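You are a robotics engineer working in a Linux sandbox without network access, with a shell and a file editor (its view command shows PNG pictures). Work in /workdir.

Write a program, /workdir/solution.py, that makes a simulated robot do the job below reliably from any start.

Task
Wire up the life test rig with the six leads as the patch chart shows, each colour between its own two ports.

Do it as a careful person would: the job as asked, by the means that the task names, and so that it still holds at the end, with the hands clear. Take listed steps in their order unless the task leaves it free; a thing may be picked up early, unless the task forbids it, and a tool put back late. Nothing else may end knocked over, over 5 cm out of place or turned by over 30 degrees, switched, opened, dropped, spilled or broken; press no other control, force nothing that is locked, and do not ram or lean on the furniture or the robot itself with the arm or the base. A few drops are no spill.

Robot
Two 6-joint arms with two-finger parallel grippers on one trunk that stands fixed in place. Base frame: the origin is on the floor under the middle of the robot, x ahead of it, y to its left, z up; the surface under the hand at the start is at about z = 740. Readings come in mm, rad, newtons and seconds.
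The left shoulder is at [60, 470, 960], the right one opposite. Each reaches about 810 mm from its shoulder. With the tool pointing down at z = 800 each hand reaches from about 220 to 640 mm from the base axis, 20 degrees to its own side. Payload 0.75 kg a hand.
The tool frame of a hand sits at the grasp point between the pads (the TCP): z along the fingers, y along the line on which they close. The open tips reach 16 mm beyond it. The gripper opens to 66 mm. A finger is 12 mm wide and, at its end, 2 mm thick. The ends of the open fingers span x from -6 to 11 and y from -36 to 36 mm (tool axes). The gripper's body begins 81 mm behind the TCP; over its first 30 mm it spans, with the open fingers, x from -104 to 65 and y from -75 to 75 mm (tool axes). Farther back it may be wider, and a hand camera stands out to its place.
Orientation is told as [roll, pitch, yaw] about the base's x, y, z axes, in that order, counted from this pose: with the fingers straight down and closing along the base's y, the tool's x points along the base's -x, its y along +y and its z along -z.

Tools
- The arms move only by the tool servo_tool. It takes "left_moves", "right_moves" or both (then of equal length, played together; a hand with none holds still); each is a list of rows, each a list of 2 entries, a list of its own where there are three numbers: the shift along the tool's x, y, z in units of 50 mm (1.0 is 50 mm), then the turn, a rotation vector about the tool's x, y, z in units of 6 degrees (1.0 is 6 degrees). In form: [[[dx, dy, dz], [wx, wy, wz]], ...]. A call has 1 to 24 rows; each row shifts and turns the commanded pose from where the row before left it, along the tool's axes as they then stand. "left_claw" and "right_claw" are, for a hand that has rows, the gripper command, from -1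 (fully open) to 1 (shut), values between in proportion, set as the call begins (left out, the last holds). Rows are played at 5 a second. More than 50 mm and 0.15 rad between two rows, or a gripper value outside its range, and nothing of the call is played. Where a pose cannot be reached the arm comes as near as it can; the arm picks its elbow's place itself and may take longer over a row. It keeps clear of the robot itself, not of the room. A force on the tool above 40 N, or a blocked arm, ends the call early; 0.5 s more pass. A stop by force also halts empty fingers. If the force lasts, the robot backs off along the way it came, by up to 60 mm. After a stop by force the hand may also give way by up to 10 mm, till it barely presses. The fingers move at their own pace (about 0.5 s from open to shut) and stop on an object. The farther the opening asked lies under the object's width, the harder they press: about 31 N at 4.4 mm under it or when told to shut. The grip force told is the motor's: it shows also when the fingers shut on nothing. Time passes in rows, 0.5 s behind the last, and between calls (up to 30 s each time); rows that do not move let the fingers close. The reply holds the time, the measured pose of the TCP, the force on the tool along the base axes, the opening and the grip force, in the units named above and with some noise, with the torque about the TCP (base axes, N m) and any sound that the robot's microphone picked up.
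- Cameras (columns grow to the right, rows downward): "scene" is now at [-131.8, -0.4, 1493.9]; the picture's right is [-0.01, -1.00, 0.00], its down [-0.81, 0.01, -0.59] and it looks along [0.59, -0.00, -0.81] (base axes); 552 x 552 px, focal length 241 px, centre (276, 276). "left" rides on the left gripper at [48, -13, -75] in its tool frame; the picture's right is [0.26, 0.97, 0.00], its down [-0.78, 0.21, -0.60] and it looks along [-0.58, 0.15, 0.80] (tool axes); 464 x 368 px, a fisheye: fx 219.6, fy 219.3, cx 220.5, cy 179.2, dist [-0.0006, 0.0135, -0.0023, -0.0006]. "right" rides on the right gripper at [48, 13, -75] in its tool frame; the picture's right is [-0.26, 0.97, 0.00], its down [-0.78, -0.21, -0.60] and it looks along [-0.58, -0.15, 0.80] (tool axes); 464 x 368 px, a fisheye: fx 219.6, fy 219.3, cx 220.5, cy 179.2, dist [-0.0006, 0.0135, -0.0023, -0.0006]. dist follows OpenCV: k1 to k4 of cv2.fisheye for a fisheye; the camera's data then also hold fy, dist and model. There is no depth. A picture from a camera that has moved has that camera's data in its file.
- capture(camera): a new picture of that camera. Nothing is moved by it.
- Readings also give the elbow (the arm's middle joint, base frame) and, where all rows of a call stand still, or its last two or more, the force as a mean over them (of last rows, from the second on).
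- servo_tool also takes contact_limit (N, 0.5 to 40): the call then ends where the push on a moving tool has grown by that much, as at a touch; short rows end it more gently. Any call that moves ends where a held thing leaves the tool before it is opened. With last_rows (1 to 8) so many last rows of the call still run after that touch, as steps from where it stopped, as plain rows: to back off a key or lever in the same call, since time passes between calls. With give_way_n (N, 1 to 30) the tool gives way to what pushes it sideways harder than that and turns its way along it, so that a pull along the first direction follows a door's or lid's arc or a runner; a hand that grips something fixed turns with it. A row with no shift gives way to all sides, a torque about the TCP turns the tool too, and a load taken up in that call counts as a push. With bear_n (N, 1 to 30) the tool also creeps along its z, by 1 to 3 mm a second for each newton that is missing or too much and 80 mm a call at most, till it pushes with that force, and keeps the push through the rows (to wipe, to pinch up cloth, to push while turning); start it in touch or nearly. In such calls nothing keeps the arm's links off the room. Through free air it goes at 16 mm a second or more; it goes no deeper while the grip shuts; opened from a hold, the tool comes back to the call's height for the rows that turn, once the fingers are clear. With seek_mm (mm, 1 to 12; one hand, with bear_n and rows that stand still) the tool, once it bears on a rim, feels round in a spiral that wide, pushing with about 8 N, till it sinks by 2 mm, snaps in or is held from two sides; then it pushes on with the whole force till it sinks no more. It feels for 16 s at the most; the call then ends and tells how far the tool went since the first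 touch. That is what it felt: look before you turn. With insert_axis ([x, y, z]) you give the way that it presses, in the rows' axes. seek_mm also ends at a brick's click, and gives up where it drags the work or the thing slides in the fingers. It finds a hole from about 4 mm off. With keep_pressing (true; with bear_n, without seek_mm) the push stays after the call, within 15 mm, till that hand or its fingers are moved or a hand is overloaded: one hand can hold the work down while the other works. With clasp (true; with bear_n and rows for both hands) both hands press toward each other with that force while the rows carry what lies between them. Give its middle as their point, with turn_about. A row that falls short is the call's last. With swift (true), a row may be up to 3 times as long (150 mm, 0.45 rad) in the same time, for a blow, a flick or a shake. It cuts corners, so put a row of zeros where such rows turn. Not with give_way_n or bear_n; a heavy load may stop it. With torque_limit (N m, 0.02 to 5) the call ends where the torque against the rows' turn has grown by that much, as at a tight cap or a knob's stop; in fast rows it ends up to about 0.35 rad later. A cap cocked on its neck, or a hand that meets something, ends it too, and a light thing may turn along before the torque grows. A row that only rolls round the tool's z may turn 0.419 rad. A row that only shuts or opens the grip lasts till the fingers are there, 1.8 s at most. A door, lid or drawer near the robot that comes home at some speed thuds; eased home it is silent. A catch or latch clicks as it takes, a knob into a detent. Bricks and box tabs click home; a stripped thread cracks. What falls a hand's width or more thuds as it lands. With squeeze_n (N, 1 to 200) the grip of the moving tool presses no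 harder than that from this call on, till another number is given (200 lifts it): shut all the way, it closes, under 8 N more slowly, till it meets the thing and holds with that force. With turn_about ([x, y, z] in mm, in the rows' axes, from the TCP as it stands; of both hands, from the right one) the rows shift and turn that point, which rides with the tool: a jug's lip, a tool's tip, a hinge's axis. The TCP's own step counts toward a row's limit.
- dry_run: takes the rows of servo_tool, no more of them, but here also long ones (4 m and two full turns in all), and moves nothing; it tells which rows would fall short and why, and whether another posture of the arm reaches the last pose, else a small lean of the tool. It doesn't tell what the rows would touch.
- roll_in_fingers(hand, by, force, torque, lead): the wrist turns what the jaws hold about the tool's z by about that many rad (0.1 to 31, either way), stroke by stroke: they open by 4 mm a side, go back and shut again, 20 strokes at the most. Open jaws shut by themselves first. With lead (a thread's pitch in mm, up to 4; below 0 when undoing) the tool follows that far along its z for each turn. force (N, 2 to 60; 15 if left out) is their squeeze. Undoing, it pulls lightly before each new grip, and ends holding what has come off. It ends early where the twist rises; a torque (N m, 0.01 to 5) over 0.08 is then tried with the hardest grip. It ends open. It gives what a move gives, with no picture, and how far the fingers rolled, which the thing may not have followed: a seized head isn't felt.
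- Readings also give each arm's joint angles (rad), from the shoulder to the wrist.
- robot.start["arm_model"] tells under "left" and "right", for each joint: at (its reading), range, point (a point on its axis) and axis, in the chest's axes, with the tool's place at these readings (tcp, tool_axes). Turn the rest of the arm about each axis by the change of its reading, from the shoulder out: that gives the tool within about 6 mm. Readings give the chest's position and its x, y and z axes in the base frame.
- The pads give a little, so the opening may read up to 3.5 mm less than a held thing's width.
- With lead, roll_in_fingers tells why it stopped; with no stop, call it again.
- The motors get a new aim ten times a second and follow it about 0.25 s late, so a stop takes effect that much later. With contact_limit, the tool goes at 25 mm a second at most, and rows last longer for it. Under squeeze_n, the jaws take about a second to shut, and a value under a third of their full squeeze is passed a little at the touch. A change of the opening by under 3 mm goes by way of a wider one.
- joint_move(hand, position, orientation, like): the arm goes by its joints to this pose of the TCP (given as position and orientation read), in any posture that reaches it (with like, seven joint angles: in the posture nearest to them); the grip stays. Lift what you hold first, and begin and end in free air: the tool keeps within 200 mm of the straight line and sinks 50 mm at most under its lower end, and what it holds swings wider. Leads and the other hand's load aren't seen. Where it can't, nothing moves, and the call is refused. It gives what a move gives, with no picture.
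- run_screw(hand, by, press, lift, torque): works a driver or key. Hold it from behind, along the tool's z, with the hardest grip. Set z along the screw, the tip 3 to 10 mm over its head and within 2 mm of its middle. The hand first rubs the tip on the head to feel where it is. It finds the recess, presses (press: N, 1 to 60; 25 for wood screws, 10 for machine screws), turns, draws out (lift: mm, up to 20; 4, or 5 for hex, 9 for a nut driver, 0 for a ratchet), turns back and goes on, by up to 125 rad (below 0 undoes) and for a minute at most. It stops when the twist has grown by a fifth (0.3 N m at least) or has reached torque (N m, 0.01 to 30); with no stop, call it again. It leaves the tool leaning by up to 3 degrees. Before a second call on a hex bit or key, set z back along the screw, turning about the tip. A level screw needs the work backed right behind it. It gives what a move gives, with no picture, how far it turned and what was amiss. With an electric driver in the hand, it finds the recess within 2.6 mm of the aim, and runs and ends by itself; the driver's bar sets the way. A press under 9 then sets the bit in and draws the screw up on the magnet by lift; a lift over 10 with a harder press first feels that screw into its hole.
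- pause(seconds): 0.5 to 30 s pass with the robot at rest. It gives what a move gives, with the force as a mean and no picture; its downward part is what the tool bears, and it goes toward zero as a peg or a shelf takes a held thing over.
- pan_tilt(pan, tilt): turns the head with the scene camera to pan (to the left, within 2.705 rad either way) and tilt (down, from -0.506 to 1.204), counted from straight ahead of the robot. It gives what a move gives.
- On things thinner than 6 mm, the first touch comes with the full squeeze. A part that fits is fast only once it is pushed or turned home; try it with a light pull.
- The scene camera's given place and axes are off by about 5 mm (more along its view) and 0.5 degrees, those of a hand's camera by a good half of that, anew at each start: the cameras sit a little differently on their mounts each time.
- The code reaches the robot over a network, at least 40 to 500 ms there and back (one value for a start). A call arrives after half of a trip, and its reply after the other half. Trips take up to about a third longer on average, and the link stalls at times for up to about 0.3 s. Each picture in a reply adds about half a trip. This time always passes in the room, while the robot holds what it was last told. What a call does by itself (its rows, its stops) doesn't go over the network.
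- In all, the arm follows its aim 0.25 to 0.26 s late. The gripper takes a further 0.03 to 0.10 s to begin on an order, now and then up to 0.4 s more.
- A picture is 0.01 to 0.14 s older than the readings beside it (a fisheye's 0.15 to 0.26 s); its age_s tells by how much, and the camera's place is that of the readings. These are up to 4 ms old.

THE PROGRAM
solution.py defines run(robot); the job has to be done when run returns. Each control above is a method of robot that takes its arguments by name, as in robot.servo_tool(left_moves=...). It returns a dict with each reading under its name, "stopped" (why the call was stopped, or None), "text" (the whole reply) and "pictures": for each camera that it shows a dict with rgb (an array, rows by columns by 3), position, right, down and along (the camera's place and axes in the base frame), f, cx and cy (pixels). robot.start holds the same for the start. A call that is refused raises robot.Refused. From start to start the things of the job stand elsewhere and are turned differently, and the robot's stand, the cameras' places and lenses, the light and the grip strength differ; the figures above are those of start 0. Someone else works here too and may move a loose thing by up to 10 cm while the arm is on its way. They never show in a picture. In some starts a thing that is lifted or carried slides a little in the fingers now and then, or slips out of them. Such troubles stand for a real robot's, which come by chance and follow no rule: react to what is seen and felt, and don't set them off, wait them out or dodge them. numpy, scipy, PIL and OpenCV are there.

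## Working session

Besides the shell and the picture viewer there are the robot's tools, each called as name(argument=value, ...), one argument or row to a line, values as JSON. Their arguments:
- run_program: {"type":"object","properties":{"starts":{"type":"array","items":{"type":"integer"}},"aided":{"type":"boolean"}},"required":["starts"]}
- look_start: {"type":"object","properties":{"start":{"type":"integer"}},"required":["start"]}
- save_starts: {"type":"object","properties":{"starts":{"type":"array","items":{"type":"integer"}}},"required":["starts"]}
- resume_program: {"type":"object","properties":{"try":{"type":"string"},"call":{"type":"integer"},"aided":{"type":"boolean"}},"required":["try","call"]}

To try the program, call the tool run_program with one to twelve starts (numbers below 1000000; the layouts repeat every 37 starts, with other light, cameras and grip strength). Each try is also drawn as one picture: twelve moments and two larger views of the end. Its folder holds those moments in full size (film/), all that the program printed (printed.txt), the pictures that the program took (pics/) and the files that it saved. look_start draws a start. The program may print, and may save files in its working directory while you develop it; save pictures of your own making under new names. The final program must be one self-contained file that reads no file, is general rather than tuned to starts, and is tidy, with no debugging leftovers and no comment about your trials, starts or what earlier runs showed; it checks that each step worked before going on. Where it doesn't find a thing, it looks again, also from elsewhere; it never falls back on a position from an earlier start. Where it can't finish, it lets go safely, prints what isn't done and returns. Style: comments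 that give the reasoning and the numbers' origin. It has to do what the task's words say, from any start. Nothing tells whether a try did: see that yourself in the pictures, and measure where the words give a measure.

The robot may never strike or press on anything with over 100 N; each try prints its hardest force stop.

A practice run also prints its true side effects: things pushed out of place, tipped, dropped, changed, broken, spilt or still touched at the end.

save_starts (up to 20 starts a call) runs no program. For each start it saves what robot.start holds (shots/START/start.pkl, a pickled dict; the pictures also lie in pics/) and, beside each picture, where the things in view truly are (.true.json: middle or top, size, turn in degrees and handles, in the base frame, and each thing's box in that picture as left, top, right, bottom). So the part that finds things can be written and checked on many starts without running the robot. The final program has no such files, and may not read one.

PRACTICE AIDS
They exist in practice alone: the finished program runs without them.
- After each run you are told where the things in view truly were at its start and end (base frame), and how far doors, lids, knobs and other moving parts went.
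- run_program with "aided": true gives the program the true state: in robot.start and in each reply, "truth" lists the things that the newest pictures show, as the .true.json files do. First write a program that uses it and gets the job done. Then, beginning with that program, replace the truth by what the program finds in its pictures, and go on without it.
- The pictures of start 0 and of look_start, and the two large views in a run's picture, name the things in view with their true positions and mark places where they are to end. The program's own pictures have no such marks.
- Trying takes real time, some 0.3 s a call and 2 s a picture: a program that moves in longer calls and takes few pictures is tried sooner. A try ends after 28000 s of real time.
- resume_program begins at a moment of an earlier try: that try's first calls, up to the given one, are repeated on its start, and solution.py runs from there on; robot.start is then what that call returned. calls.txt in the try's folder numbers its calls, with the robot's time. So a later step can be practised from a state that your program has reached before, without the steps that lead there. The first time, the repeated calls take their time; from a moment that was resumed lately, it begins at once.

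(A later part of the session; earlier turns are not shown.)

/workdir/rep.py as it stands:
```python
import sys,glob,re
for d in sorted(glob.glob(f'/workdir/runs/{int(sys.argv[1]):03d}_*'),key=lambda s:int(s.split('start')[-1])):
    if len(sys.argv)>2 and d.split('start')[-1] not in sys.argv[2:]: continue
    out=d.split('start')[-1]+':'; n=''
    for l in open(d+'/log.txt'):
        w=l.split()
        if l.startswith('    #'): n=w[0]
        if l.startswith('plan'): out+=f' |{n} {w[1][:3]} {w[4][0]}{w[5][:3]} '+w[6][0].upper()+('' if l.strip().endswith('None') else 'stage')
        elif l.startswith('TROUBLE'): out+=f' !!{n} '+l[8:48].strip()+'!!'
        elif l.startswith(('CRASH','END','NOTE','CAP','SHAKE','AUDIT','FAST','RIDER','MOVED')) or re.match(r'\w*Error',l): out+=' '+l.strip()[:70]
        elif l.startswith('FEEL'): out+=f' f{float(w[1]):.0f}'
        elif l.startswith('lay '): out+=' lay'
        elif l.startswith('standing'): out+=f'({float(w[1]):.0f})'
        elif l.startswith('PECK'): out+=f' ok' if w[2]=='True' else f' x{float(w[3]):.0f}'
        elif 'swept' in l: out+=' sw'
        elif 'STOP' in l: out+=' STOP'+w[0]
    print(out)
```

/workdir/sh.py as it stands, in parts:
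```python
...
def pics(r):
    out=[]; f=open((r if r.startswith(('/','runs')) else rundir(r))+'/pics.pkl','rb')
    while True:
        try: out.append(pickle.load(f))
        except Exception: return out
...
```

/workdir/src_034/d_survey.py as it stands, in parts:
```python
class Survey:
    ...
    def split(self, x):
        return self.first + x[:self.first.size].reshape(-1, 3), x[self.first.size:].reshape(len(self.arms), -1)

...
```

run_program(
  starts=[58,59,60,61,114,87,89,92,118,122,74,151],
  aided=true,
)

```text
start 58: the program ran to its end; ended at 1316 s after 833 calls; force stops 0; side effects: none; picture: runs/035_start58/film.png
truly, at the start (base frame, mm): red lead middle [363.0, 205.0, 743.0]; red plug middle [238.0, 236.0, 746.0], turned -95.0 degrees; red plug middle [234.0, 198.0, 746.0], turned -96.0 degrees; green lead middle [408.0, -451.0, 743.0]; green plug middle [284.0, -418.0, 746.0], turned -96.0 degrees; green plug middle [280.0, -456.0, 746.0], turned -96.0 degrees; black lead middle [374.0, -291.0, 743.0]; black plug middle [248.0, -268.0, 746.0], turned -92.0 degrees; black plug middle [247.0, -306.0, 746.0], turned -92.0 degrees; yellow lead middle [401.0, 318.0, 743.0]; yellow plug middle [274.0, 331.0, 746.0], turned -87.0 degrees; yellow plug middle [276.0, 293.0, 746.0], turned -87.0 degrees; blue lead middle [556.0, 235.0, 743.0]; blue plug middle [455.0, 237.0, 746.0], turned -119.0 degrees; blue plug middle [434.0, 204.0, 747.0], turned -116.0 degrees; white lead middle [493.0, -366.0, 743.0]
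truly, at the end (base frame, mm): red lead middle [451.0, 72.0, 833.0]; red plug middle [339.0, 32.0, 798.0], turned -176.0 degrees; red plug middle [499.0, 52.0, 813.0], turned -93.0 degrees; green lead middle [458.0, 121.0, 822.0]; green plug middle [334.0, 74.0, 798.0], turned 95.0 degrees; green plug middle [496.0, 97.0, 813.0], turned -95.0 degrees; black lead middle [549.0, -60.0, 812.0]; black plug middle [493.0, -67.0, 813.0], turned 159.0 degrees; yellow lead middle [385.0, -112.0, 820.0]; yellow plug middle [345.0, -11.0, 798.0], turned 8.0 degrees; yellow plug middle [493.0, -151.0, 813.0], turned -176.0 degrees; blue lead middle [447.0, -79.0, 834.0]; blue plug middle [492.0, -192.0, 815.0], turned 0.0 degrees; blue plug middle [350.0, -54.0, 798.0], turned 11.0 degrees; white lead middle [448.0, -152.0, 820.0]; white plug middle [493.0, -109.0, 813.0], turned -91.0 degrees
filled 12

start 59: the program ran to its end; ended at 1271 s after 693 calls; force stops 1, the hardest at 40 N; side effects: none; picture: runs/035_start59/film.png
truly, at the start (base frame, mm): red lead middle [531.0, 332.0, 743.0]; red plug middle [405.0, 333.0, 746.0], turned -83.0 degrees; red plug middle [407.0, 295.0, 746.0], turned -82.0 degrees; green lead middle [416.0, -445.0, 743.0]; green plug middle [288.0, -445.0, 746.0], turned -81.0 degrees; green plug middle [294.0, -483.0, 746.0], turned -81.0 degrees; black lead middle [579.0, -261.0, 743.0]; black plug middle [460.0, -252.0, 746.0], turned -54.0 degrees; black plug middle [483.0, -283.0, 746.0], turned -54.0 degrees; yellow lead middle [619.0, 373.0, 743.0]; yellow plug middle [509.0, 446.0, 746.0], turned -115.0 degrees; yellow plug middle [501.0, 411.0, 747.0], turned -120.0 degrees; blue lead middle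 [454.0, 190.0, 743.0]; blue plug middle [340.0, 132.0, 746.0], turned -55.0 degrees; blue plug middle [362.0, 101.0, 746.0], turned -55.0 degrees; white lead middle [461.0, -371.0, 743.0]
truly, at the end (base frame, mm): red lead middle [505.0, 31.0, 807.0]; red plug middle [556.0, 63.0, 813.0], turned -95.0 degrees; red plug middle [421.0, -9.0, 798.0], turned -103.0 degrees; green lead middle [513.0, 92.0, 808.0]; green plug middle [423.0, 34.0, 799.0], turned 81.0 degrees; green plug middle [555.0, 108.0, 813.0], turned 176.0 degrees; black lead middle [599.0, -38.0, 804.0]; black plug middle [563.0, -59.0, 814.0], turned 146.0 degrees; black plug middle [556.0, 18.0, 813.0], turned -103.0 degrees; yellow lead middle [508.0, -130.0, 805.0]; yellow plug middle [419.0, -52.0, 798.0], turned -93.0 degrees; yellow plug middle [562.0, -143.0, 813.0], turned -93.0 degrees; blue lead middle [530.0, -87.0, 840.0]; blue plug middle [562.0, -185.0, 813.0], turned 66.0 degrees; blue plug middle [417.0, -95.0, 798.0], turned 87.0 degrees; white lead middle [504.0, -150.0, 808.0]
filled 12

start 60: the program ran to its end; ended at 1913 s after 1072 calls; force stops 1, the hardest at 40 N; side effects: none; picture: runs/035_start60/film.png
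truly, at the start (base frame, mm): red lead middle [376.0, 336.0, 743.0]; red plug middle [267.0, 404.0, 746.0], turned -113.0 degrees; red plug middle [252.0, 369.0, 746.0], turned -113.0 degrees; green lead middle [542.0, -347.0, 743.0]; green plug middle [414.0, -340.0, 746.0], turned -85.0 degrees; green plug middle [417.0, -378.0, 746.0], turned -85.0 degrees; black lead middle [500.0, -238.0, 743.0]; black plug middle [409.0, -147.0, 746.0], turned -126.0 degrees; black plug middle [387.0, -178.0, 746.0], turned -126.0 degrees; yellow lead middle [418.0, 564.0, 743.0]; yellow plug middle [299.0, 514.0, 746.0], turned -59.0 degrees; yellow plug middle [319.0, 482.0, 746.0], turned -59.0 degrees; blue lead middle [511.0, 276.0, 743.0]; blue plug middle [389.0, 272.0, 746.0], turned -93.0 degrees; blue plug middle [387.0, 234.0, 746.0], turned -93.0 degrees; white lead middle [402.0, -191.0, 747.0]
truly, at the end (base frame, mm): red lead middle [473.0, 116.0, 857.0]; red plug middle [362.0, 115.0, 798.0], turned 174.0 degrees; red plug middle [497.0, 165.0, 813.0], turned -87.0 degrees; green lead middle [458.0, 133.0, 862.0]; green plug middle [494.0, 210.0, 813.0], turned 3.0 degrees; green plug middle [364.0, 158.0, 798.0], turned 82.0 degrees; black lead middle [538.0, 25.0, 837.0]; black plug middle [501.0, 19.0, 813.0], turned 83.0 degrees; black plug middle [500.0, 120.0, 813.0], turned -179.0 degrees; yellow lead middle [440.0, 29.0, 813.0]; yellow plug middle [360.0, 72.0, 798.0], turned 97.0 degrees; yellow plug middle [497.0, -65.0, 813.0], turned -87.0 degrees; blue lead middle [412.0, -93.0, 829.0]; blue plug middle [358.0, 29.0, 798.0], turned 84.0 degrees; blue plug middle [496.0, -107.0, 813.0], turned 177.0 degrees; white lead middle [454.0, -78.0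, 818.0]
filled 12

start 61: the program ran to its end; ended at 1427 s after 881 calls; force stops 3, the hardest at 40 N; side effects: none; picture: runs/035_start61/film.png
truly, at the start (base frame, mm): red lead middle [418.0, 210.0, 743.0]; red plug middle [291.0, 219.0, 746.0], turned -83.0 degrees; red plug middle [295.0, 182.0, 746.0], turned -83.0 degrees; green lead middle [443.0, -461.0, 743.0]; green plug middle [321.0, -424.0, 746.0], turned -98.0 degrees; green plug middle [315.0, -462.0, 746.0], turned -98.0 degrees; black lead middle [415.0, -176.0, 743.0]; black plug middle [289.0, -174.0, 746.0], turned -82.0 degrees; black plug middle [294.0, -211.0, 746.0], turned -82.0 degrees; yellow lead middle [457.0, 384.0, 743.0]; yellow plug middle [345.0, 447.0, 746.0], turned -111.0 degrees; yellow plug middle [332.0, 411.0, 746.0], turned -111.0 degrees; blue lead middle [522.0, 215.0, 744.0]; blue plug middle [413.0, 227.0, 746.0], turned -116.0 degrees; blue plug middle [397.0, 193.0, 746.0], turned -116.0 degrees; white lead middle [453.0, -250.0, 743.0]
truly, at the end (base frame, mm): red lead middle [507.0, 103.0, 824.0]; red plug middle [409.0, 27.0, 798.0], turned 176.0 degrees; red plug middle [543.0, 89.0, 813.0], turned -93.0 degrees; green lead middle [499.0, 132.0, 813.0]; green plug middle [547.0, 134.0, 813.0], turned -91.0 degrees; green plug middle [412.0, 70.0, 798.0], turned -93.0 degrees; black lead middle [605.0, -13.0, 819.0]; black plug middle [538.0, 44.0, 813.0], turned 81.0 degrees; black plug middle [558.0, -43.0, 813.0], turned -21.0 degrees; yellow lead middle [479.0, -121.0, 828.0]; yellow plug middle [406.0, -16.0, 798.0], turned 86.0 degrees; yellow plug middle [546.0, -126.0, 813.0], turned -99.0 degrees; blue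 lead middle [486.0, -119.0, 821.0]; blue plug middle [540.0, -168.0, 817.0], turned -94.0 degrees; blue plug middle [402.0, -58.0, 798.0], turned -3.0 degrees; white lead middle [489.0, -72.0, 815.0]
filled 12

start 114: the program ran to its end; ended at 1628 s after 1022 calls; force stops 0; side effects: none; picture: runs/035_start114/film.png
truly, at the start (base frame, mm): red lead middle [584.0, 478.0, 744.0]; red plug middle [466.0, 420.0, 746.0], turned -54.0 degrees; red plug middle [496.0, 392.0, 746.0], turned -62.0 degrees; green lead middle [461.0, -328.0, 743.0]; green plug middle [331.0, -328.0, 746.0], turned -74.0 degrees; green plug middle [341.0, -364.0, 746.0], turned -74.0 degrees; black lead middle [500.0, -192.0, 748.0]; black plug middle [400.0, -114.0, 746.0], turned -120.0 degrees; black plug middle [381.0, -146.0, 746.0], turned -120.0 degrees; yellow lead middle [597.0, 471.0, 744.0]; yellow plug middle [484.0, 533.0, 746.0], turned -115.0 degrees; yellow plug middle [473.0, 498.0, 747.0], turned -110.0 degrees; blue lead middle [407.0, 350.0, 743.0]; blue plug middle [277.0, 352.0, 746.0], turned -74.0 degrees; blue plug middle [288.0, 315.0, 746.0], turned -74.0 degrees; white lead middle [616.0, -171.0, 743.0]
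truly, at the end (base frame, mm): red lead middle [496.0, 172.0, 813.0]; red plug middle [554.0, 171.0, 813.0], turned 96.0 degrees; red plug middle [414.0, 98.0, 798.0], turned 1.0 degrees; green lead middle [471.0, 160.0, 833.0]; green plug middle [411.0, 141.0, 798.0], turned 176.0 degrees; black lead middle [610.0, 63.0, 819.0]; black plug middle [554.0, 20.0, 813.0], turned 175.0 degrees; black plug middle [553.0, 125.0, 814.0], turned -87.0 degrees; yellow lead middle [508.0, -47.0, 830.0]; yellow plug middle [417.0, 55.0, 798.0], turned 8.0 degrees; yellow plug middle [565.0, -63.0, 813.0], turned -86.0 degrees; blue lead middle [530.0, 14.0, 856.0]; blue plug middle [571.0, -105.0, 813.0], turned -23.0 degrees; blue plug middle [420.0, 13.0, 798.0], turned 98.0 degrees; white lead middle [504.0, -67.0, 810.0]; white plug middle [423.0, -30.0, 798.0], turned 93.0 degrees
filled 12

start 87: the program ran to its end; ended at 1399 s after 803 calls; force stops 2, the hardest at 40 N; side effects: none; picture: runs/035_start87/film.png
truly, at the start (base frame, mm): red lead middle [455.0, 285.0, 743.0]; red plug middle [327.0, 286.0, 746.0], turned -82.0 degrees; red plug middle [332.0, 248.0, 746.0], turned -82.0 degrees; green lead middle [423.0, -549.0, 743.0]; green plug middle [306.0, -498.0, 746.0], turned -105.0 degrees; green plug middle [296.0, -535.0, 746.0], turned -105.0 degrees; black lead middle [547.0, -327.0, 743.0]; black plug middle [428.0, -281.0, 746.0], turned -103.0 degrees; black plug middle [420.0, -318.0, 746.0], turned -103.0 degrees; yellow lead middle [563.0, 394.0, 743.0]; yellow plug middle [435.0, 404.0, 746.0], turned -86.0 degrees; yellow plug middle [438.0, 366.0, 746.0], turned -86.0 degrees; blue lead middle [356.0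, 211.0, 743.0]; blue plug middle [233.0, 169.0, 746.0], turned -52.0 degrees; blue plug middle [256.0, 139.0, 746.0], turned -52.0 degrees; white lead middle [411.0, -432.0, 743.0]
truly, at the end (base frame, mm): red lead middle [459.0, 36.0, 819.0]; red plug middle [365.0, -43.0, 798.0], turned 171.0 degrees; red plug middle [502.0, 18.0, 816.0], turned -100.0 degrees; green lead middle [447.0, 59.0, 813.0]; green plug middle [363.0, 0.0, 798.0], turned 80.0 degrees; green plug middle [504.0, 64.0, 813.0], turned 85.0 degrees; black lead middle [488.0, -39.0, 810.0]; black plug middle [521.0, -132.0, 813.0], turned -86.0 degrees; black plug middle [500.0, -26.0, 813.0], turned -118.0 degrees; yellow lead middle [483.0, -103.0, 838.0]; yellow plug middle [367.0, -86.0, 798.0], turned 180.0 degrees; yellow plug middle [524.0, -216.0, 813.0], turned -19.0 degrees; blue lead middle [462.0, -169.0, 825.0]; blue plug middle [368.0, -129.0, 798.0], turned 91.0 degrees; blue plug middle [526.0, -258.0, 813.0], turned -24.0 degrees; white lead middle [475.0, -231.0, 817.0]
filled 12

start 89: the program ran to its end; ended at 1696 s after 951 calls; force stops 1, the hardest at 40 N; side effects: lt red lead a on the floor; lt red lead b on the floor; picture: runs/035_start89/film.png
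truly, at the start (base frame, mm): red lead middle [411.0, 365.0, 743.0]; red plug middle [283.0, 366.0, 746.0], turned -82.0 degrees; red plug middle [288.0, 328.0, 746.0], turned -82.0 degrees; green lead middle [441.0, -330.0, 743.0]; green plug middle [316.0, -304.0, 746.0], turned -93.0 degrees; green plug middle [314.0, -342.0, 746.0], turned -93.0 degrees; black lead middle [425.0, -85.0, 743.0]; black plug middle [296.0, -84.0, 746.0], turned -57.0 degrees; black plug middle [316.0, -116.0, 746.0], turned -57.0 degrees; yellow lead middle [439.0, 447.0, 743.0]; yellow plug middle [322.0, 499.0, 746.0], turned -105.0 degrees; yellow plug middle [312.0, 462.0, 746.0], turned -105.0 degrees; blue lead middle [406.0, 216.0, 743.0]; blue plug middle [285.0, 258.0, 746.0], turned -101.0 degrees; blue plug middle [278.0, 221.0, 746.0], turned -101.0 degrees; white lead middle [432.0, -199.0, 743.0]
truly, at the end (base frame, mm): red lead middle [67.0, 382.0, 5.0]; red plug middle [184.0, 460.0, 6.0], turned -69.0 degrees; red plug middle [195.0, 349.0, 6.0], turned -90.0 degrees; green lead middle [533.0, 175.0, 836.0]; green plug middle [421.0, 147.0, 798.0], turned 92.0 degrees; green plug middle [566.0, 185.0, 813.0], turned -172.0 degrees; black lead middle [575.0, 91.0, 832.0]; black plug middle [576.0, 96.0, 813.0], turned -81.0 degrees; black plug middle [552.0, -4.0, 813.0], turned 72.0 degrees; yellow lead middle [535.0, 24.0, 840.0]; yellow plug middle [553.0, -88.0, 813.0], turned -89.0 degrees; yellow plug middle [424.0, 61.0, 798.0], turned 9.0 degrees; blue lead middle [498.0, -10.0, 856.0]; blue plug middle [554.0, -130.0, 816.0], turned 92.0 degrees; blue plug middle [424.0, 18.0, 799.0], turned -87.0 degrees; white lead middle [511.0, -99.0, 820.0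]
filled 10

start 92: the program ran to its end; ended at 1748 s after 999 calls; force stops 1, the hardest at 40 N; side effects: none; picture: runs/035_start92/film.png
truly, at the start (base frame, mm): red lead middle [417.0, 313.0, 743.0]; red plug middle [296.0, 346.0, 746.0], turned -103.0 degrees; red plug middle [287.0, 309.0, 746.0], turned -103.0 degrees; green lead middle [498.0, -405.0, 743.0]; green plug middle [374.0, -426.0, 746.0], turned -72.0 degrees; green plug middle [383.0, -463.0, 746.0], turned -70.0 degrees; black lead middle [460.0, -227.0, 743.0]; black plug middle [333.0, -220.0, 746.0], turned -56.0 degrees; black plug middle [355.0, -252.0, 746.0], turned -56.0 degrees; yellow lead middle [493.0, 402.0, 743.0]; yellow plug middle [366.0, 416.0, 746.0], turned -88.0 degrees; yellow plug middle [367.0, 378.0, 746.0], turned -88.0 degrees; blue lead middle [559.0, 193.0, 743.0]; blue plug middle [460.0, 267.0, 746.0], turned -129.0 degrees; blue plug middle [436.0, 237.0, 746.0], turned -129.0 degrees; white lead middle [549.0, -330.0, 743.0]
truly, at the end (base frame, mm): red lead middle [501.0, 68.0, 809.0]; red plug middle [563.0, 62.0, 813.0], turned -85.0 degrees; red plug middle [411.0, 21.0, 798.0], turned -95.0 degrees; green lead middle [526.0, 126.0, 831.0]; green plug middle [412.0, 64.0, 798.0], turned 87.0 degrees; green plug middle [553.0, 106.0, 813.0], turned -87.0 degrees; black lead middle [619.0, -51.0, 817.0]; black plug middle [572.0, 18.0, 813.0], turned -103.0 degrees; black plug middle [553.0, -67.0, 813.0], turned 62.0 degrees; yellow lead middle [497.0, -115.0, 807.0]; yellow plug middle [561.0, -150.0, 813.0], turned -3.0 degrees; yellow plug middle [409.0, -22.0, 798.0], turned -4.0 degrees; blue lead middle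 [493.0, -96.0, 820.0]; blue plug middle [407.0, -65.0, 798.0], turned 179.0 degrees; blue plug middle [564.0, -192.0, 813.0], turned 66.0 degrees; white lead middle [529.0, -224.0, 784.0]
filled 11

start 118: the program ran to its end; ended at 2101 s after 1253 calls; force stops 1, the hardest at 40 N; side effects: lt green lead b is still touched; picture: runs/035_start118/film.png
truly, at the start (base frame, mm): red lead middle [330.0, 236.0, 743.0]; red plug middle [208.0, 277.0, 746.0], turned -100.0 degrees; red plug middle [201.0, 239.0, 746.0], turned -99.0 degrees; green lead middle [428.0, -469.0, 743.0]; green plug middle [310.0, -418.0, 746.0], turned -105.0 degrees; green plug middle [300.0, -454.0, 746.0], turned -105.0 degrees; black lead middle [438.0, -228.0, 743.0]; black plug middle [307.0, -231.0, 746.0], turned -64.0 degrees; black plug middle [324.0, -265.0, 746.0], turned -64.0 degrees; yellow lead middle [486.0, 360.0, 743.0]; yellow plug middle [371.0, 417.0, 746.0], turned -108.0 degrees; yellow plug middle [359.0, 381.0, 746.0], turned -108.0 degrees; blue lead middle [350.0, 178.0, 744.0]; blue plug middle [219.0, 154.0, 746.0], turned -75.0 degrees; blue plug middle [240.0, 130.0, 746.0], turned -81.0 degrees; white lead middle [464.0, -370.0, 743.0]
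truly, at the end (base frame, mm): red lead middle [404.0, 95.0, 809.0]; red plug middle [319.0, 15.0, 798.0], turned 175.0 degrees; red plug middle [466.0, 86.0, 813.0], turned -86.0 degrees; green lead middle [424.0, 44.0, 864.0]; green plug middle [321.0, 58.0, 798.0], turned -6.0 degrees; black lead middle [505.0, 29.0, 851.0]; black plug middle [442.0, -52.0, 813.0], turned 81.0 degrees; black plug middle [471.0, 41.0, 813.0], turned -83.0 degrees; yellow lead middle [426.0, -38.0, 858.0]; yellow plug middle [440.0, -136.0, 813.0], turned -81.0 degrees; yellow plug middle [317.0, -28.0, 798.0], turned -4.0 degrees; blue lead middle [388.0, -86.0, 836.0]; blue plug middle [438.0, -178.0, 813.0], turned 159.0 degrees; blue plug middle [315.0, -71.0, 798.0], turned 0.0 degrees; white lead middle [403.0, -105.0, 841.0]; white plug middle [314.0, -114.0, 798.0], turned -4.0 degrees
filled 12

start 122: the program ran to its end; ended at 1852 s after 1127 calls; force stops 2, the hardest at 40 N; side effects: none; picture: runs/035_start122/film.png
truly, at the start (base frame, mm): red lead middle [362.0, 303.0, 743.0]; red plug middle [257.0, 377.0, 746.0], turned -117.0 degrees; red plug middle [240.0, 343.0, 746.0], turned -117.0 degrees; green lead middle [359.0, -186.0, 743.0]; green plug middle [236.0, -223.0, 746.0], turned -65.0 degrees; green plug middle [252.0, -257.0, 746.0], turned -65.0 degrees; black lead middle [391.0, -81.0, 743.0]; black plug middle [282.0, -124.0, 746.0], turned -59.0 degrees; black plug middle [301.0, -157.0, 746.0], turned -59.0 degrees; yellow lead middle [366.0, 580.0, 743.0]; yellow plug middle [256.0, 515.0, 746.0], turned -51.0 degrees; yellow plug middle [280.0, 485.0, 746.0], turned -51.0 degrees; blue lead middle [397.0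, 252.0, 744.0]; blue plug middle [285.0, 255.0, 746.0], turned -110.0 degrees; blue plug middle [272.0, 219.0, 746.0], turned -110.0 degrees; white lead middle [454.0, -307.0, 743.0]
truly, at the end (base frame, mm): red lead middle [454.0, 119.0, 836.0]; red plug middle [363.0, 151.0, 798.0], turned 87.0 degrees; green lead middle [467.0, 190.0, 838.0]; green plug middle [504.0, 216.0, 819.0], turned -101.0 degrees; green plug middle [361.0, 193.0, 798.0], turned -178.0 degrees; black lead middle [544.0, 75.0, 807.0]; black plug middle [493.0, 33.0, 813.0], turned 88.0 degrees; black plug middle [510.0, 126.0, 813.0], turned -89.0 degrees; yellow lead middle [437.0, 56.0, 815.0]; yellow plug middle [365.0, 108.0, 798.0], turned 114.0 degrees; yellow plug middle [493.0, -51.0, 813.0], turned -166.0 degrees; blue lead middle [471.0, 22.0, 842.0]; blue plug middle [493.0, -93.0, 813.0], turned -90.0 degrees; blue plug middle [367.0, 65.0, 798.0], turned 4.0 degrees; white lead middle [436.0, 42.0, 816.0]; white plug middle [369.0, 22.0, 798.0], turned 89.0 degrees
filled 12

start 74: the program ran to its end; ended at 1347 s after 709 calls; force stops 2, the hardest at 40 N; side effects: none; picture: runs/035_start74/film.png
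truly, at the start (base frame, mm): red lead middle [570.0, 244.0, 743.0]; red plug middle [443.0, 243.0, 747.0], turned -100.0 degrees; green lead middle [640.0, -418.0, 743.0]; green plug middle [516.0, -451.0, 747.0], turned -68.0 degrees; green plug middle [531.0, -486.0, 746.0], turned -67.0 degrees; black lead middle [549.0, -299.0, 743.0]; black plug middle [442.0, -224.0, 746.0], turned -110.0 degrees; black plug middle [430.0, -260.0, 746.0], turned -110.0 degrees; yellow lead middle [459.0, 324.0, 743.0]; yellow plug middle [338.0, 367.0, 746.0], turned -101.0 degrees; yellow plug middle [331.0, 330.0, 746.0], turned -101.0 degrees; blue lead middle [454.0, 206.0, 743.0]; blue plug middle [326.0, 209.0, 746.0], turned -79.0 degrees; blue plug middle [331.0, 171.0, 746.0], turned -80.0 degrees; white lead middle [537.0, -406.0, 743.0]; white plug middle [417.0, -359.0, 746.0], turned -103.0 degrees
truly, at the end (base frame, mm): red lead middle [563.0, 15.0, 839.0]; red plug middle [606.0, 5.0, 813.0], turned -106.0 degrees; red plug middle [457.0, -20.0, 798.0], turned 176.0 degrees; green lead middle [556.0, 64.0, 805.0]; green plug middle [605.0, 50.0, 813.0], turned -130.0 degrees; green plug middle [454.0, 23.0, 798.0], turned 4.0 degrees; black lead middle [604.0, -113.0, 826.0]; black plug middle [606.0, -125.0, 813.0], turned -2.0 degrees; yellow lead middle [581.0, -88.0, 836.0]; yellow plug middle [461.0, -62.0, 798.0], turned -174.0 degrees; yellow plug middle [602.0, -209.0, 813.0], turned -32.0 degrees; blue lead middle [548.0, -192.0, 803.0]; blue plug middle [600.0, -251.0, 813.0], turned -7.0 degrees; blue plug middle [464.0, -105.0, 798.0], turned 96.0 degrees; white lead middle [531.0, -123.0, 814.0]; white plug middle [468.0, -148.0, 798.0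], turned 89.0 degrees
filled 12

start 151: the program ran to its end; ended at 1534 s after 948 calls; force stops 2, the hardest at 40 N; side effects: none; picture: runs/035_start151/film.png
truly, at the start (base frame, mm): red lead middle [584.0, 478.0, 744.0]; red plug middle [466.0, 420.0, 746.0], turned -54.0 degrees; red plug middle [496.0, 392.0, 746.0], turned -62.0 degrees; green lead middle [461.0, -328.0, 743.0]; green plug middle [331.0, -328.0, 746.0], turned -74.0 degrees; green plug middle [341.0, -364.0, 746.0], turned -74.0 degrees; black lead middle [500.0, -192.0, 748.0]; black plug middle [400.0, -114.0, 746.0], turned -120.0 degrees; black plug middle [381.0, -146.0, 746.0], turned -120.0 degrees; yellow lead middle [597.0, 471.0, 744.0]; yellow plug middle [484.0, 533.0, 746.0], turned -115.0 degrees; yellow plug middle [473.0, 498.0, 747.0], turned -110.0 degrees; blue lead middle [407.0, 350.0, 743.0]; blue plug middle [277.0, 352.0, 746.0], turned -74.0 degrees; blue plug middle [288.0, 315.0, 746.0], turned -74.0 degrees; white lead middle [616.0, -171.0, 743.0]
truly, at the end (base frame, mm): red lead middle [481.0, 142.0, 816.0]; red plug middle [554.0, 171.0, 813.0], turned -169.0 degrees; red plug middle [414.0, 98.0, 798.0], turned 1.0 degrees; green lead middle [493.0, 131.0, 810.0]; green plug middle [411.0, 141.0, 799.0], turned -179.0 degrees; black lead middle [604.0, 74.0, 810.0]; black plug middle [554.0, 20.0, 813.0], turned 84.0 degrees; black plug middle [553.0, 126.0, 813.0], turned -89.0 degrees; yellow lead middle [512.0, -29.0, 808.0]; yellow plug middle [417.0, 55.0, 798.0], turned -83.0 degrees; yellow plug middle [565.0, -64.0, 813.0], turned 92.0 degrees; blue lead middle [537.0, 0.0, 843.0]; blue plug middle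 [570.0, -104.0, 816.0], turned -86.0 degrees; blue plug middle [420.0, 13.0, 798.0], turned 16.0 degrees; white lead middle [532.0, -21.0, 843.0]; white plug middle [559.0, -21.0, 813.0], turned -47.0 degrees
filled 12
```

```bash
cd /workdir && cp -r src src_035 && python rep.py 35
```

```text
58: |#43 bla bNEG Rstage |#71 bla bNEG Lstage |#95 bla bNEG L f-5 ok |#130 bla cCOM Lstage |#149 bla cCOM L f-1 ok |#182 whi c1 R f-3 ok |#215 whi sC Rstage |#234 whi sC R f-2 ok |#269 yel c2 Lstage |#295 yel c2 Lstage |#324 yel c2 Rstage |#350 yel c2 R !!#361 the plug sits askew in the fingers!! lay |#376 yel c2 R f-3 ok |#410 yel sA Rstage |#431 yel sA R f-3 ok |#463 blu c3 Lstage |#489 blu c3 Rstage |#513 blu c3 R f-3 ok |#562 blu sB Rstage |#581 blu sB R f-1 ok |#618 red bPOS L f2 ok |#656 red sFEE L !!#667 the plug sits askew in the fingers!! lay |#678 red sFEE L f1 ok |#710 gre bEAR Rstage |#736 gre bEAR Lstage |#762 gre bEAR L f2 ok |#800 gre sEAR L f4 ok END 12 t 1315.70 cpu 155.61
59: |#43 bla bNEG Rstage |#68 bla bNEG Lstage |#94 bla bNEG L f-0 ok |#131 bla cCOM Lstage |#150 bla cCOM L f-1 x0 ok |#188 whi c1 R f-3 ok |#222 whi sC Rstage |#241 whi sC R f-2 ok STOP#267 |#274 yel c2 Lstage |#301 yel c2 R f-1 ok |#337 yel sA R f-0 ok |#374 blu c3 Rstage |#399 blu c3 R f-1 ok |#436 blu sB Rstage |#454 blu sB R f1 ok |#489 red bPOS L f-1 ok |#521 red sFEE L f-1 ok |#554 gre bEAR Rstage |#578 gre bEAR Lstage |#602 gre bEAR L f0 ok |#637 gre sEAR Lstage |#656 gre sEAR L f-0 ok END 12 t 1270.40 cpu 129.85
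60: |#43 bla bNEG Rstage |#68 bla bNEG Lstage |#94 bla bNEG L f1 x0 ok |#136 bla cCOM Lstage |#155 bla cCOM L f1 ok |#186 whi c1 R f-0 x12 STOP#233 sw sw sw f2 ok |#269 whi sC Rstage |#287 whi sC R f-1 ok |#321 yel c2 Lstage |#349 yel c2 R f-0 ok |#386 yel sA R f1 ok |#422 blu c3 Lstage |#449 blu c3 Rstage |#480 blu c3 R f-0 ok |#518 blu sB R f1 ok |#555 red bPOS L f7 f7 sw sw sw f-11 x0 x2 x9 sw f-13 x-0 x0 x0 f-1 x0 !!#690 the plug does not go in!! lay |#706 red bPOS L f-6 x1 x2 x5 f-9 x3 x5 f-5 x12 !!#828 the plug sits askew in the fingers!! lay |#846 red bPOS L f0 x0 x1 ok |#895 red sFEE Lstage |#914 red sFEE L f0 ok |#952 gre bEAR Rstage |#976 gre bEAR Lstage |#1001 gre bEAR L f0 ok |#1039 gre sEAR L f1 ok END 12 t 1912.40 cpu 158.56
61: |#46 bla bNEG Rstage |#71 bla bNEG Lstage |#97 bla bNEG L f-1 ok |#132 bla cCOM Lstage |#151 bla cCOM L f-1 x2 ok |#193 whi c1 R f-1 ok |#228 whi sC R !!#231 the plug lies otherwise than it seemed!! |#236 whi sC R f-3 ok STOP#263 |#270 yel c2 Lstage |#297 yel c2 Rstage |#322 yel c2 R f-1 ok |#359 yel sA Rstage |#378 yel sA R f-2 ok |#421 blu c3 Lstage |#448 blu c3 Rstage |#473 blu c3 R f-2 STOP#507 ok |#517 blu sB R !!#520 the plug lies otherwise than it seemed!! |#526 blu sB R !!#536 the plug lies otherwise than it seemed!! |#542 blu sB R !!#545 the plug lies otherwise than it seemed!! |#550 blu sB R !!#553 the plug lies otherwise than it seemed!! |#558 blu sB R f-4 x19 !!#597 the plug does not go in!! lay STOP#602 |#611 red bPOS L f-0 ok |#648 red sFEE Lstage |#667 red sFEE L f-1 ok |#703 gre bEAR Rstage |#730 gre bEAR Lstage |#755 gre bEAR L f0 ok |#789 gre sEAR L f-1 ok |#827 blu sB Rstage |#847 blu sB R f-1 ok END 12 t 1426.60 cpu 159.87
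74: |#40 bla bNEG R f0 ok |#73 bla cCOM Rstage |#92 bla cCOM R f-5 ok |#124 whi c1 R f-1 ok |#158 whi sC R f-1 ok |#193 yel c2 Lstage |#223 yel c2 R f-2 x1 ok |#266 yel sA R f-1 ok STOP#292 |#299 blu c3 Rstage !!#328 the fingers do not get down beside the p!! |#333 blu c3 Rstage |#379 blu c3 R f-1 ok |#420 blu sB Rstage |#439 blu sB R f0 ok STOP#469 |#476 red bPOS L f-0 x0 ok |#517 red sFEE Lstage |#536 red sFEE L f-0 ok |#571 gre bEAR Rstage |#599 gre bEAR L f1 ok |#631 gre sEAR Lstage |#650 gre sEAR Lstage |#669 gre sEAR L f2 x1 ok END 12 t 1345.60 cpu 124.26
87: |#45 bla bNEG Rstage |#72 bla bNEG Lstage |#96 bla bNEG L f1 ok |#128 bla cCOM Lstage !!#133 the plug lies out of reach!! |#138 bla cCOM Lstage |#158 bla cCOM Rstage |#180 bla cCOM R f1 x1 ok |#218 whi c1 R f-1 ok |#251 whi sC Rstage |#270 whi sC R f-0 ok |#305 yel c2 Lstage |#328 yel c2 Rstage |#353 yel c2 R f-1 ok |#392 yel sA Rstage |#411 yel sA R f-1 ok STOP#439 |#446 blu c3 Lstage |#469 blu c3 Rstage |#494 blu c3 R f-0 ok |#536 blu sB Rstage |#555 blu sB R f-0 ok |#592 red bPOS L f-1 ok STOP#626 |#630 red sFEE Lstage |#649 red sFEE L f-1 ok |#684 gre bEAR Rstage |#711 gre bEAR Lstage |#736 gre bEAR L f0 ok |#773 gre sEAR L f-0 ok END 12 t 1398.60 cpu 145.65
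89: |#42 bla bNEG Rstage |#69 bla bNEG Lstage |#93 bla bNEG L f0 ok |#128 bla cCOM Lstage |#147 bla cCOM Lstage |#166 bla cCOM Lstage |#185 bla cCOM Lstage |#204 bla cCOM L !!#208 the plug lies otherwise than it seemed!! |#213 bla cCOM Lstage |#236 bla cCOM Lstage |#255 bla cCOM Lstage |#273 bla cCOM Lstage |#294 whi c1 R f-2 x10 sw sw sw f-1 ok |#373 whi sC Rstage |#392 whi sC R f0 ok |#425 yel c2 Lstage |#450 yel c2 Rstage |#476 yel c2 R f-1 ok |#512 yel sA R f-3 ok |#545 blu c3 Lstage |#570 blu c3 Rstage |#597 blu c3 R f0 ok |#646 blu sB Rstage |#665 blu sB R f1 ok !!#696 no plug to be had!! !!#697 no plug to be had!! !!#698 no plug to be had!! !!#699 no plug to be had!! !!#700 no plug to be had!! |#704 gre bEAR Rstage |#729 gre bEAR Lstage |#754 gre bEAR L f1 ok |#797 gre sEAR Lstage |#816 gre sEAR L f0 ok |#853 bla cCOM Lstage |#872 bla cCOM L f1 ok STOP#908 !!#940 no plug to be had!! !!#941 no plug to be had!! !!#942 no plug to be had!! !!#943 no plug to be had!! !!#944 no plug to be had!! !!#946 no plug to be had!! !!#947 no plug to be had!! !!#948 no plug to be had!! !!#949 no plug to be had!! !!#950 no plug to be had!! END 10 t 1681.00 cpu 176.27
92: |#43 bla bNEG Rstage |#70 bla bNEG Lstage |#95 bla bNEG L f-1 ok !!#135 no plug to be had!! !!#140 no plug to be had!! !!#145 no plug to be had!! !!#150 no plug to be had!! !!#155 no plug to be had!! |#160 whi c1 R !!#183 the fingers do not get down beside the p!! |#189 whi c1 R !!#200 the plug lies otherwise than it seemed!! |#205 whi c1 R !!#228 the fingers do not get down beside the p!! |#234 whi c1 R !!#237 the plug lies otherwise than it seemed!! |#242 whi c1 R !!#265 the fingers do not get down beside the p!! |#271 yel c2 Lstage |#296 yel c2 Rstage |#321 yel c2 R f-2 ok |#359 yel sA Rstage |#378 yel sA R f-2 ok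 STOP#404 |#410 blu c3 Lstage |#435 blu c3 Rstage |#460 blu c3 R f0 ok |#501 blu sB R f0 ok |#537 red bPOS L f-1 ok |#570 red sFEE L f-1 ok |#606 gre bEAR Rstage |#633 gre bEAR Lstage |#657 gre bEAR L f1 ok |#698 gre sEAR L !!#709 the plug sits askew in the fingers!! lay |#720 gre sEAR L f-0 ok |#756 bla cCOM Lstage |#775 bla cCOM Lstage |#794 bla cCOM L !!#809 the plug sits askew in the fingers!! lay |#821 bla cCOM L f-1 ok |#862 whi c1 R f0 ok |#903 whi sC Rstage |#921 whi sC R !!#924 the plug lies otherwise than it seemed!! |#929 whi sC R !!#932 the plug lies otherwise than it seemed!! |#937 whi sC R !!#940 the plug lies otherwise than it seemed!! |#945 whi sC R !!#948 the plug lies otherwise than it seemed!! |#953 whi sC R !!#956 the plug lies otherwise than it seemed!! |#962 whi sC R !!#965 the plug lies otherwise than it seemed!! |#970 whi sC R !!#973 the plug lies otherwise than it seemed!! |#978 whi sC R !!#981 the plug lies otherwise than it seemed!! |#986 whi sC R !!#989 the plug lies otherwise than it seemed!! |#994 whi sC R !!#997 the plug lies otherwise than it seemed!! END 11 t 1747.70 cpu 186.71
114: |#42 bla bNEG Rstage |#68 bla bNEG L f-1 ok |#101 bla cCOM Lstage |#120 bla cCOM L f-1 ok |#153 whi c1 Rstage |#178 whi c1 R f-0 ok |#212 whi sC Rstage |#231 whi sC R f-1 ok |#264 yel c2 Lstage RIDER 3673.56 RIDER 4065.60 RIDER 3175.04 RIDER 4748.04 |#329 yel c2 Rstage |#354 yel c2 R f-1 x0 ok |#393 yel sA R !!#404 the plug sits askew in the fingers!! lay |#415 yel sA R f-1 ok |#446 blu c3 Lstage |#471 blu c3 Rstage |#499 blu c3 R f-1 ok |#534 blu sB Rstage |#553 blu sB R f-1 ok |#585 red bPOS L f-1 ok |#618 red sFEE Lstage |#637 red sFEE L f-1 ok |#670 gre bEAR Rstage |#716 gre bEAR Lstage |#739 gre bEAR L f3 x-0 x0 x-0 f0 x-0 x-0 x-0 f1 x2 x2 !!#825 the plug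 does not go in!! lay |#842 gre bEAR L f1 x0 x0 x0 f0 x0 x0 x1 f-0 x0 x0 !!#909 the plug does not go in!! lay |#927 gre bEAR L !!#938 the plug sits askew in the fingers!! lay |#955 gre bEAR L f0 ok |#990 gre sEAR L f0 ok END 12 t 1628.10 cpu 177.02
118: |#43 bla bNEG Rstage |#68 bla bNEG Lstage |#93 bla bNEG L f1 ok |#129 bla cCOM Lstage |#148 bla cCOM L f-0 ok STOP#178 |#184 whi c1 R f-2 ok |#220 whi sC Rstage |#239 whi sC R f-1 ok |#273 yel c2 Lstage |#298 yel c2 Rstage |#324 yel c2 R f-1 ok |#359 yel sA Rstage |#378 yel sA R f-1 ok |#415 blu c3 Lstage |#440 blu c3 Lstage !!#468 the fingers do not get down beside the p!! |#473 blu c3 Lstage |#498 blu c3 Rstage |#525 blu c3 R f0 ok |#561 blu sB Rstage |#580 blu sB R f-1 ok |#616 red bPOS L f2 ok |#658 red sFEE Lstage |#678 red sFEE L f1 ok |#717 gre bEAR Rstage |#745 gre bEAR L !!#755 the plug is gone!! |#760 gre bEAR L !!#788 the fingers do not get down beside the p!! |#793 gre bEAR L !!#821 the fingers do not get down beside the p!! |#826 gre bEAR L !!#854 the fingers do not get down beside the p!! |#859 gre bEAR L !!#887 the fingers do not get down beside the p!! |#893 gre bEAR L !!#910 the plug is gone!! |#915 gre bEAR L !!#943 the fingers do not get down beside the p!! |#948 gre bEAR L !!#976 the fingers do not get down beside the p!! |#981 gre bEAR L !!#1009 the fingers do not get down beside the p!! |#1014 gre bEAR L !!#1042 the fingers do not get down beside the p!! |#1048 gre bEAR L !!#1076 the fingers do not get down beside the p!! |#1081 gre bEAR L !!#1109 the fingers do not get down beside the p!! |#1114 gre bEAR L !!#1142 the fingers do not get down beside the p!! |#1147 gre bEAR L !!#1175 the fingers do not get down beside the p!! |#1180 gre bEAR L f-0 ok |#1227 gre sEAR L f-0 ok CAP END 12 t 2100.50 cpu 198.65
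122: |#42 bla bNEG Rstage |#66 bla bNEG Lstage |#91 bla bNEG L f-0 ok |#128 bla cCOM Lstage |#147 bla cCOM L f0 ok STOP#173 |#179 whi c1 R f-1 ok |#215 whi sC R f1 x-0 x-0 x-0 f-3 ok STOP#264 |#270 yel c2 Lstage |#297 yel c2 Rstage |#321 yel c2 R f-1 ok |#356 yel sA R f-1 ok |#389 blu c3 Lstage |#415 blu c3 Rstage |#440 blu c3 R f1 ok |#477 blu sB Rstage |#496 blu sB R f0 ok |#533 red bPOS L f5 ok |#587 red sFEE L !!#591 the plug lies otherwise than it seemed!! |#596 red sFEE Lstage |#615 red sFEE L f1 x-2 sw sw sw f2 x2 x-3 sw sw sw f2 x2 x3 x3 f-1 x2 ok |#769 gre bEAR Rstage |#795 gre bEAR Lstage !!#824 the fingers do not get down beside the p!! |#829 gre bEAR Rstage |#855 gre bEAR Lstage !!#884 the fingers do not get down beside the p!! |#889 gre bEAR Rstage |#916 gre bEAR Lstage !!#944 the fingers do not get down beside the p!! |#949 gre bEAR Rstage |#976 gre bEAR Lstage |#1001 gre bEAR Lstage |#1026 gre bEAR L f0 ok |#1075 gre sEAR Lstage |#1094 gre sEAR L f-0 ok END 12 t 1851.20 cpu 194.09
151: |#42 bla bNEG Rstage |#68 bla bNEG Lstage |#93 bla bNEG L f-1 ok |#129 bla cCOM Lstage |#148 bla cCOM L f-1 ok !!#187 no plug to be had!! !!#198 no plug to be had!! !!#209 no plug to be had!! |#214 whi c1 Rstage !!#253 no plug to be had!! !!#267 no plug to be had!! |#272 yel c2 Lstage RIDER 3605.80 |#307 yel c2 Rstage |#333 yel c2 R f-1 ok STOP#371 |#375 yel sA R f0 ok |#408 blu c3 Lstage |#433 blu c3 Rstage |#459 blu c3 R !!#477 the plug is gone!! |#482 blu c3 R f1 ok STOP#519 |#523 blu sB R f0 ok |#556 red bPOS Lstage |#582 red bPOS L f-1 ok |#618 red sFEE Lstage |#638 red sFEE L f-1 ok |#672 gre bEAR Rstage |#698 gre bEAR Lstage |#722 gre bEAR L f-0 ok |#759 gre sEAR L f-2 ok |#798 whi c1 R f-0 ok |#839 whi sC Rstage |#857 whi sC Rstage |#880 whi sC Rstage |#898 whi sC Rstage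 |#916 whi sC R f-0 ok END 12 t 1533.40 cpu 177.18
```

```bash
cd /workdir && cat sh.py lg.py; python - <<'E'
from sh import pics
P=pics('35_89')
for i,p in enumerate(P):
    if p['cam']=='scene':
        t=[x for x in p['truth'] if 'red' in x['name']] if isinstance(p['truth'],list) else p['truth']
        print(i,p['tag'],p.get('job'),[ (x.get('middle')) for x in t])
E
```

```text
import sys,glob,pickle,cv2,numpy as np
from sheet import sheet
def rundir(r):
    if '_' in r: a,b=r.split('_'); return f'/workdir/runs/{int(a):03d}_start{b}'
    return glob.glob(f'/workdir/runs/{int(r):03d}_*')[0]
def pics(r):
    out=[]; f=open((r if r.startswith(('/','runs')) else rundir(r))+'/pics.pkl','rb')
    while True:
        try: out.append(pickle.load(f))
        except Exception: return out
def dec(p): p=dict(p); p['rgb']=cv2.imdecode(p['rgb'],1); return p
if __name__=='__main__':
    from lib0 import project
    sc=float(sys.argv[1]); cols=int(sys.argv[2]); ims=[]
    for a in sys.argv[3:]:
        if '_' in a: P=pics(a); r=a; continue
        for i in (range(*map(int,a.split(':'))) if ':' in a else [int(a)]):
            if i>=len(P): break
            p=dec(P[i]); im=p['rgb']
            if p['cam']=='scene':
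                c=project(p,[400,50,780]).astype(int); im=cv2.resize(im[c[1]-95:c[1]+55,c[0]-95-30:c[0]+95+30],(464,int(464*150/250)),interpolation=cv2.INTER_CUBIC)
            else: im=im[::-1,::-1]
            im=cv2.resize(im,None,fx=sc,fy=sc,interpolation=cv2.INTER_CUBIC)
            cv2.putText(im,f"{r} {i%len(P)} {p['cam'][0]} {p['tag']}",(5,14),0,0.5,(255,255,0),2); ims.append(im)
    sheet(ims,cols)
import sys,glob,re
# lg.py RUN_START from to [all]: log lines between call numbers
r,s=sys.argv[1].split('_'); a,b=int(sys.argv[2]),int(sys.argv[3]); n=0
for l in open(f'/workdir/runs/{int(r):03d}_start{s}/log.txt'):
    m=re.match(r'    #(\d+)',l)
    if m: n=int(m[1])
    if a<=n<=b and (len(sys.argv)>4 or ' n=' not in l or 'STOP' in l or 'heard' in l): print(l.rstrip()[:200])
0   [None, None, None]
1   [None, None, None]
2   [None, None, None]
11   [None, None, None]
14 hang black lead in battery NEG [None, None, None]
15 hang black lead in battery NEG [None, None, None]
16 laid black lead in battery NEG [None, None, None]
19 hang black lead in battery NEG [None, None, None]
20 hang black lead in battery NEG [None, None, None]
21 laid black lead in battery NEG [None, None, None]
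25 hang black lead in battery NEG [None, None, None]
26 hang black lead in battery NEG [None, None, None]
31 laid black lead in counter COM [None, None, None]
34 laid black lead in counter COM [None, None, None]
37 laid black lead in counter COM [None, None, None]
40 laid black lead in counter COM [None, None]
43  black lead in counter COM [None]
46 laid black lead in counter COM [None]
48  black lead in counter COM [None]
51 laid black lead in counter COM [None]
54 laid black lead in counter COM [None]
57 laid black lead in counter COM [None]
58  black lead in counter COM [None]
62 hang white lead in counter 1 []
63 hang white lead in counter 1 []
70 laid white lead in sample C []
76  white lead in sample C []
79 hang yellow lead in counter 2 []
80 hang yellow lead in counter 2 []
81 laid yellow lead in counter 2 []
84 hang yellow lead in counter 2 [None]
85 hang yellow lead in counter 2 [None]
86 laid yellow lead in counter 2 [None]
90 hang yellow lead in counter 2 []
91 hang yellow lead in counter 2 []
99  yellow lead in sample A []
102 hang blue lead in counter 3 [None]
103 hang blue lead in counter 3 [None]
104 laid blue lead in counter 3 [None]
107 hang blue lead in counter 3 [None]
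108 hang blue lead in counter 3 [None]
109 laid blue lead in counter 3 [None]
113 hang blue lead in counter 3 [None]
114 hang blue lead in counter 3 [None]
119  blue lead in counter 3 [None]
122 laid blue lead in sample B [None]
128  blue lead in sample B [None]
129  blue lead in sample B [None]
130  blue lead in sample B [None]
131  blue lead in sample B [None]
132  blue lead in sample B [None]
133  blue lead in sample B [None]
136 hang green lead in battery EARTH [None]
137 hang green lead in battery EARTH [None]
138 laid green lead in battery EARTH [None]
141 hang green lead in battery EARTH []
142 hang green lead in battery EARTH []
143 laid green lead in battery EARTH []
147 hang green lead in battery EARTH []
148 hang green lead in battery EARTH []
152  green lead in battery EARTH []
155 laid green lead in sample EARTH []
161  green lead in sample EARTH []
162  green lead in sample EARTH []
165 laid black lead in counter COM []
172  black lead in counter COM []
181  black lead in counter COM []
182  black lead in counter COM []
183  black lead in counter COM []
184  black lead in counter COM []
185  black lead in counter COM []
186  black lead in counter COM []
187  black lead in counter COM []
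188  black lead in counter COM []
189  black lead in counter COM []
190  black lead in counter COM []
191  black lead in counter COM []
192  black lead in counter COM []
```

```bash
cd /workdir && cat > tr.py <<'E'
# tr.py RUN_START colour [from to]: truth of a lead's things, picture by picture
import sys
from sh import pics
P=pics(sys.argv[1]); last=None; a,b=map(int,sys.argv[3:5]) if len(sys.argv)>3 else (0,999)
for i,p in enumerate(P):
    if not a<=i<=b or not p['truth']: continue
    t=[(x['name'].split()[1][0],[round(v) for v in (x.get('middle_mm') or x.get('middle') or x.get('position') or [])]) for x in p['truth'] if sys.argv[2] in x['name']]
    if t and t!=last: print(i,p['cam'][0],p['tag'],p.get('job'),t); last=t
E
python - <<'E'
from sh import pics
P=pics('35_89'); print(P[0]['truth'][0:2])
E
python sh.py 0.85 4 35_89 2 31 34 37 40 43 46 48 51 54 57 58 62 79 80 81
```

```text
[{'name': 'red lead', 'centre': [411.0, 365.0, 743.0], 'corners': [[500.0, 362.0, 742.0], [497.0, 389.0, 742.0], [308.0, 369.0, 746.0], [313.0, 332.0, 746.0]], 'top_z': 747.0}, {'name': 'red plug', 'centre': [283.0, 366.0, 746.0], 'size': [13.0, 13.0, 54.0], 'yaw': -82.0, 'tilt': 90, 'foot_top_z': [740.0, 753.0]}]
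```

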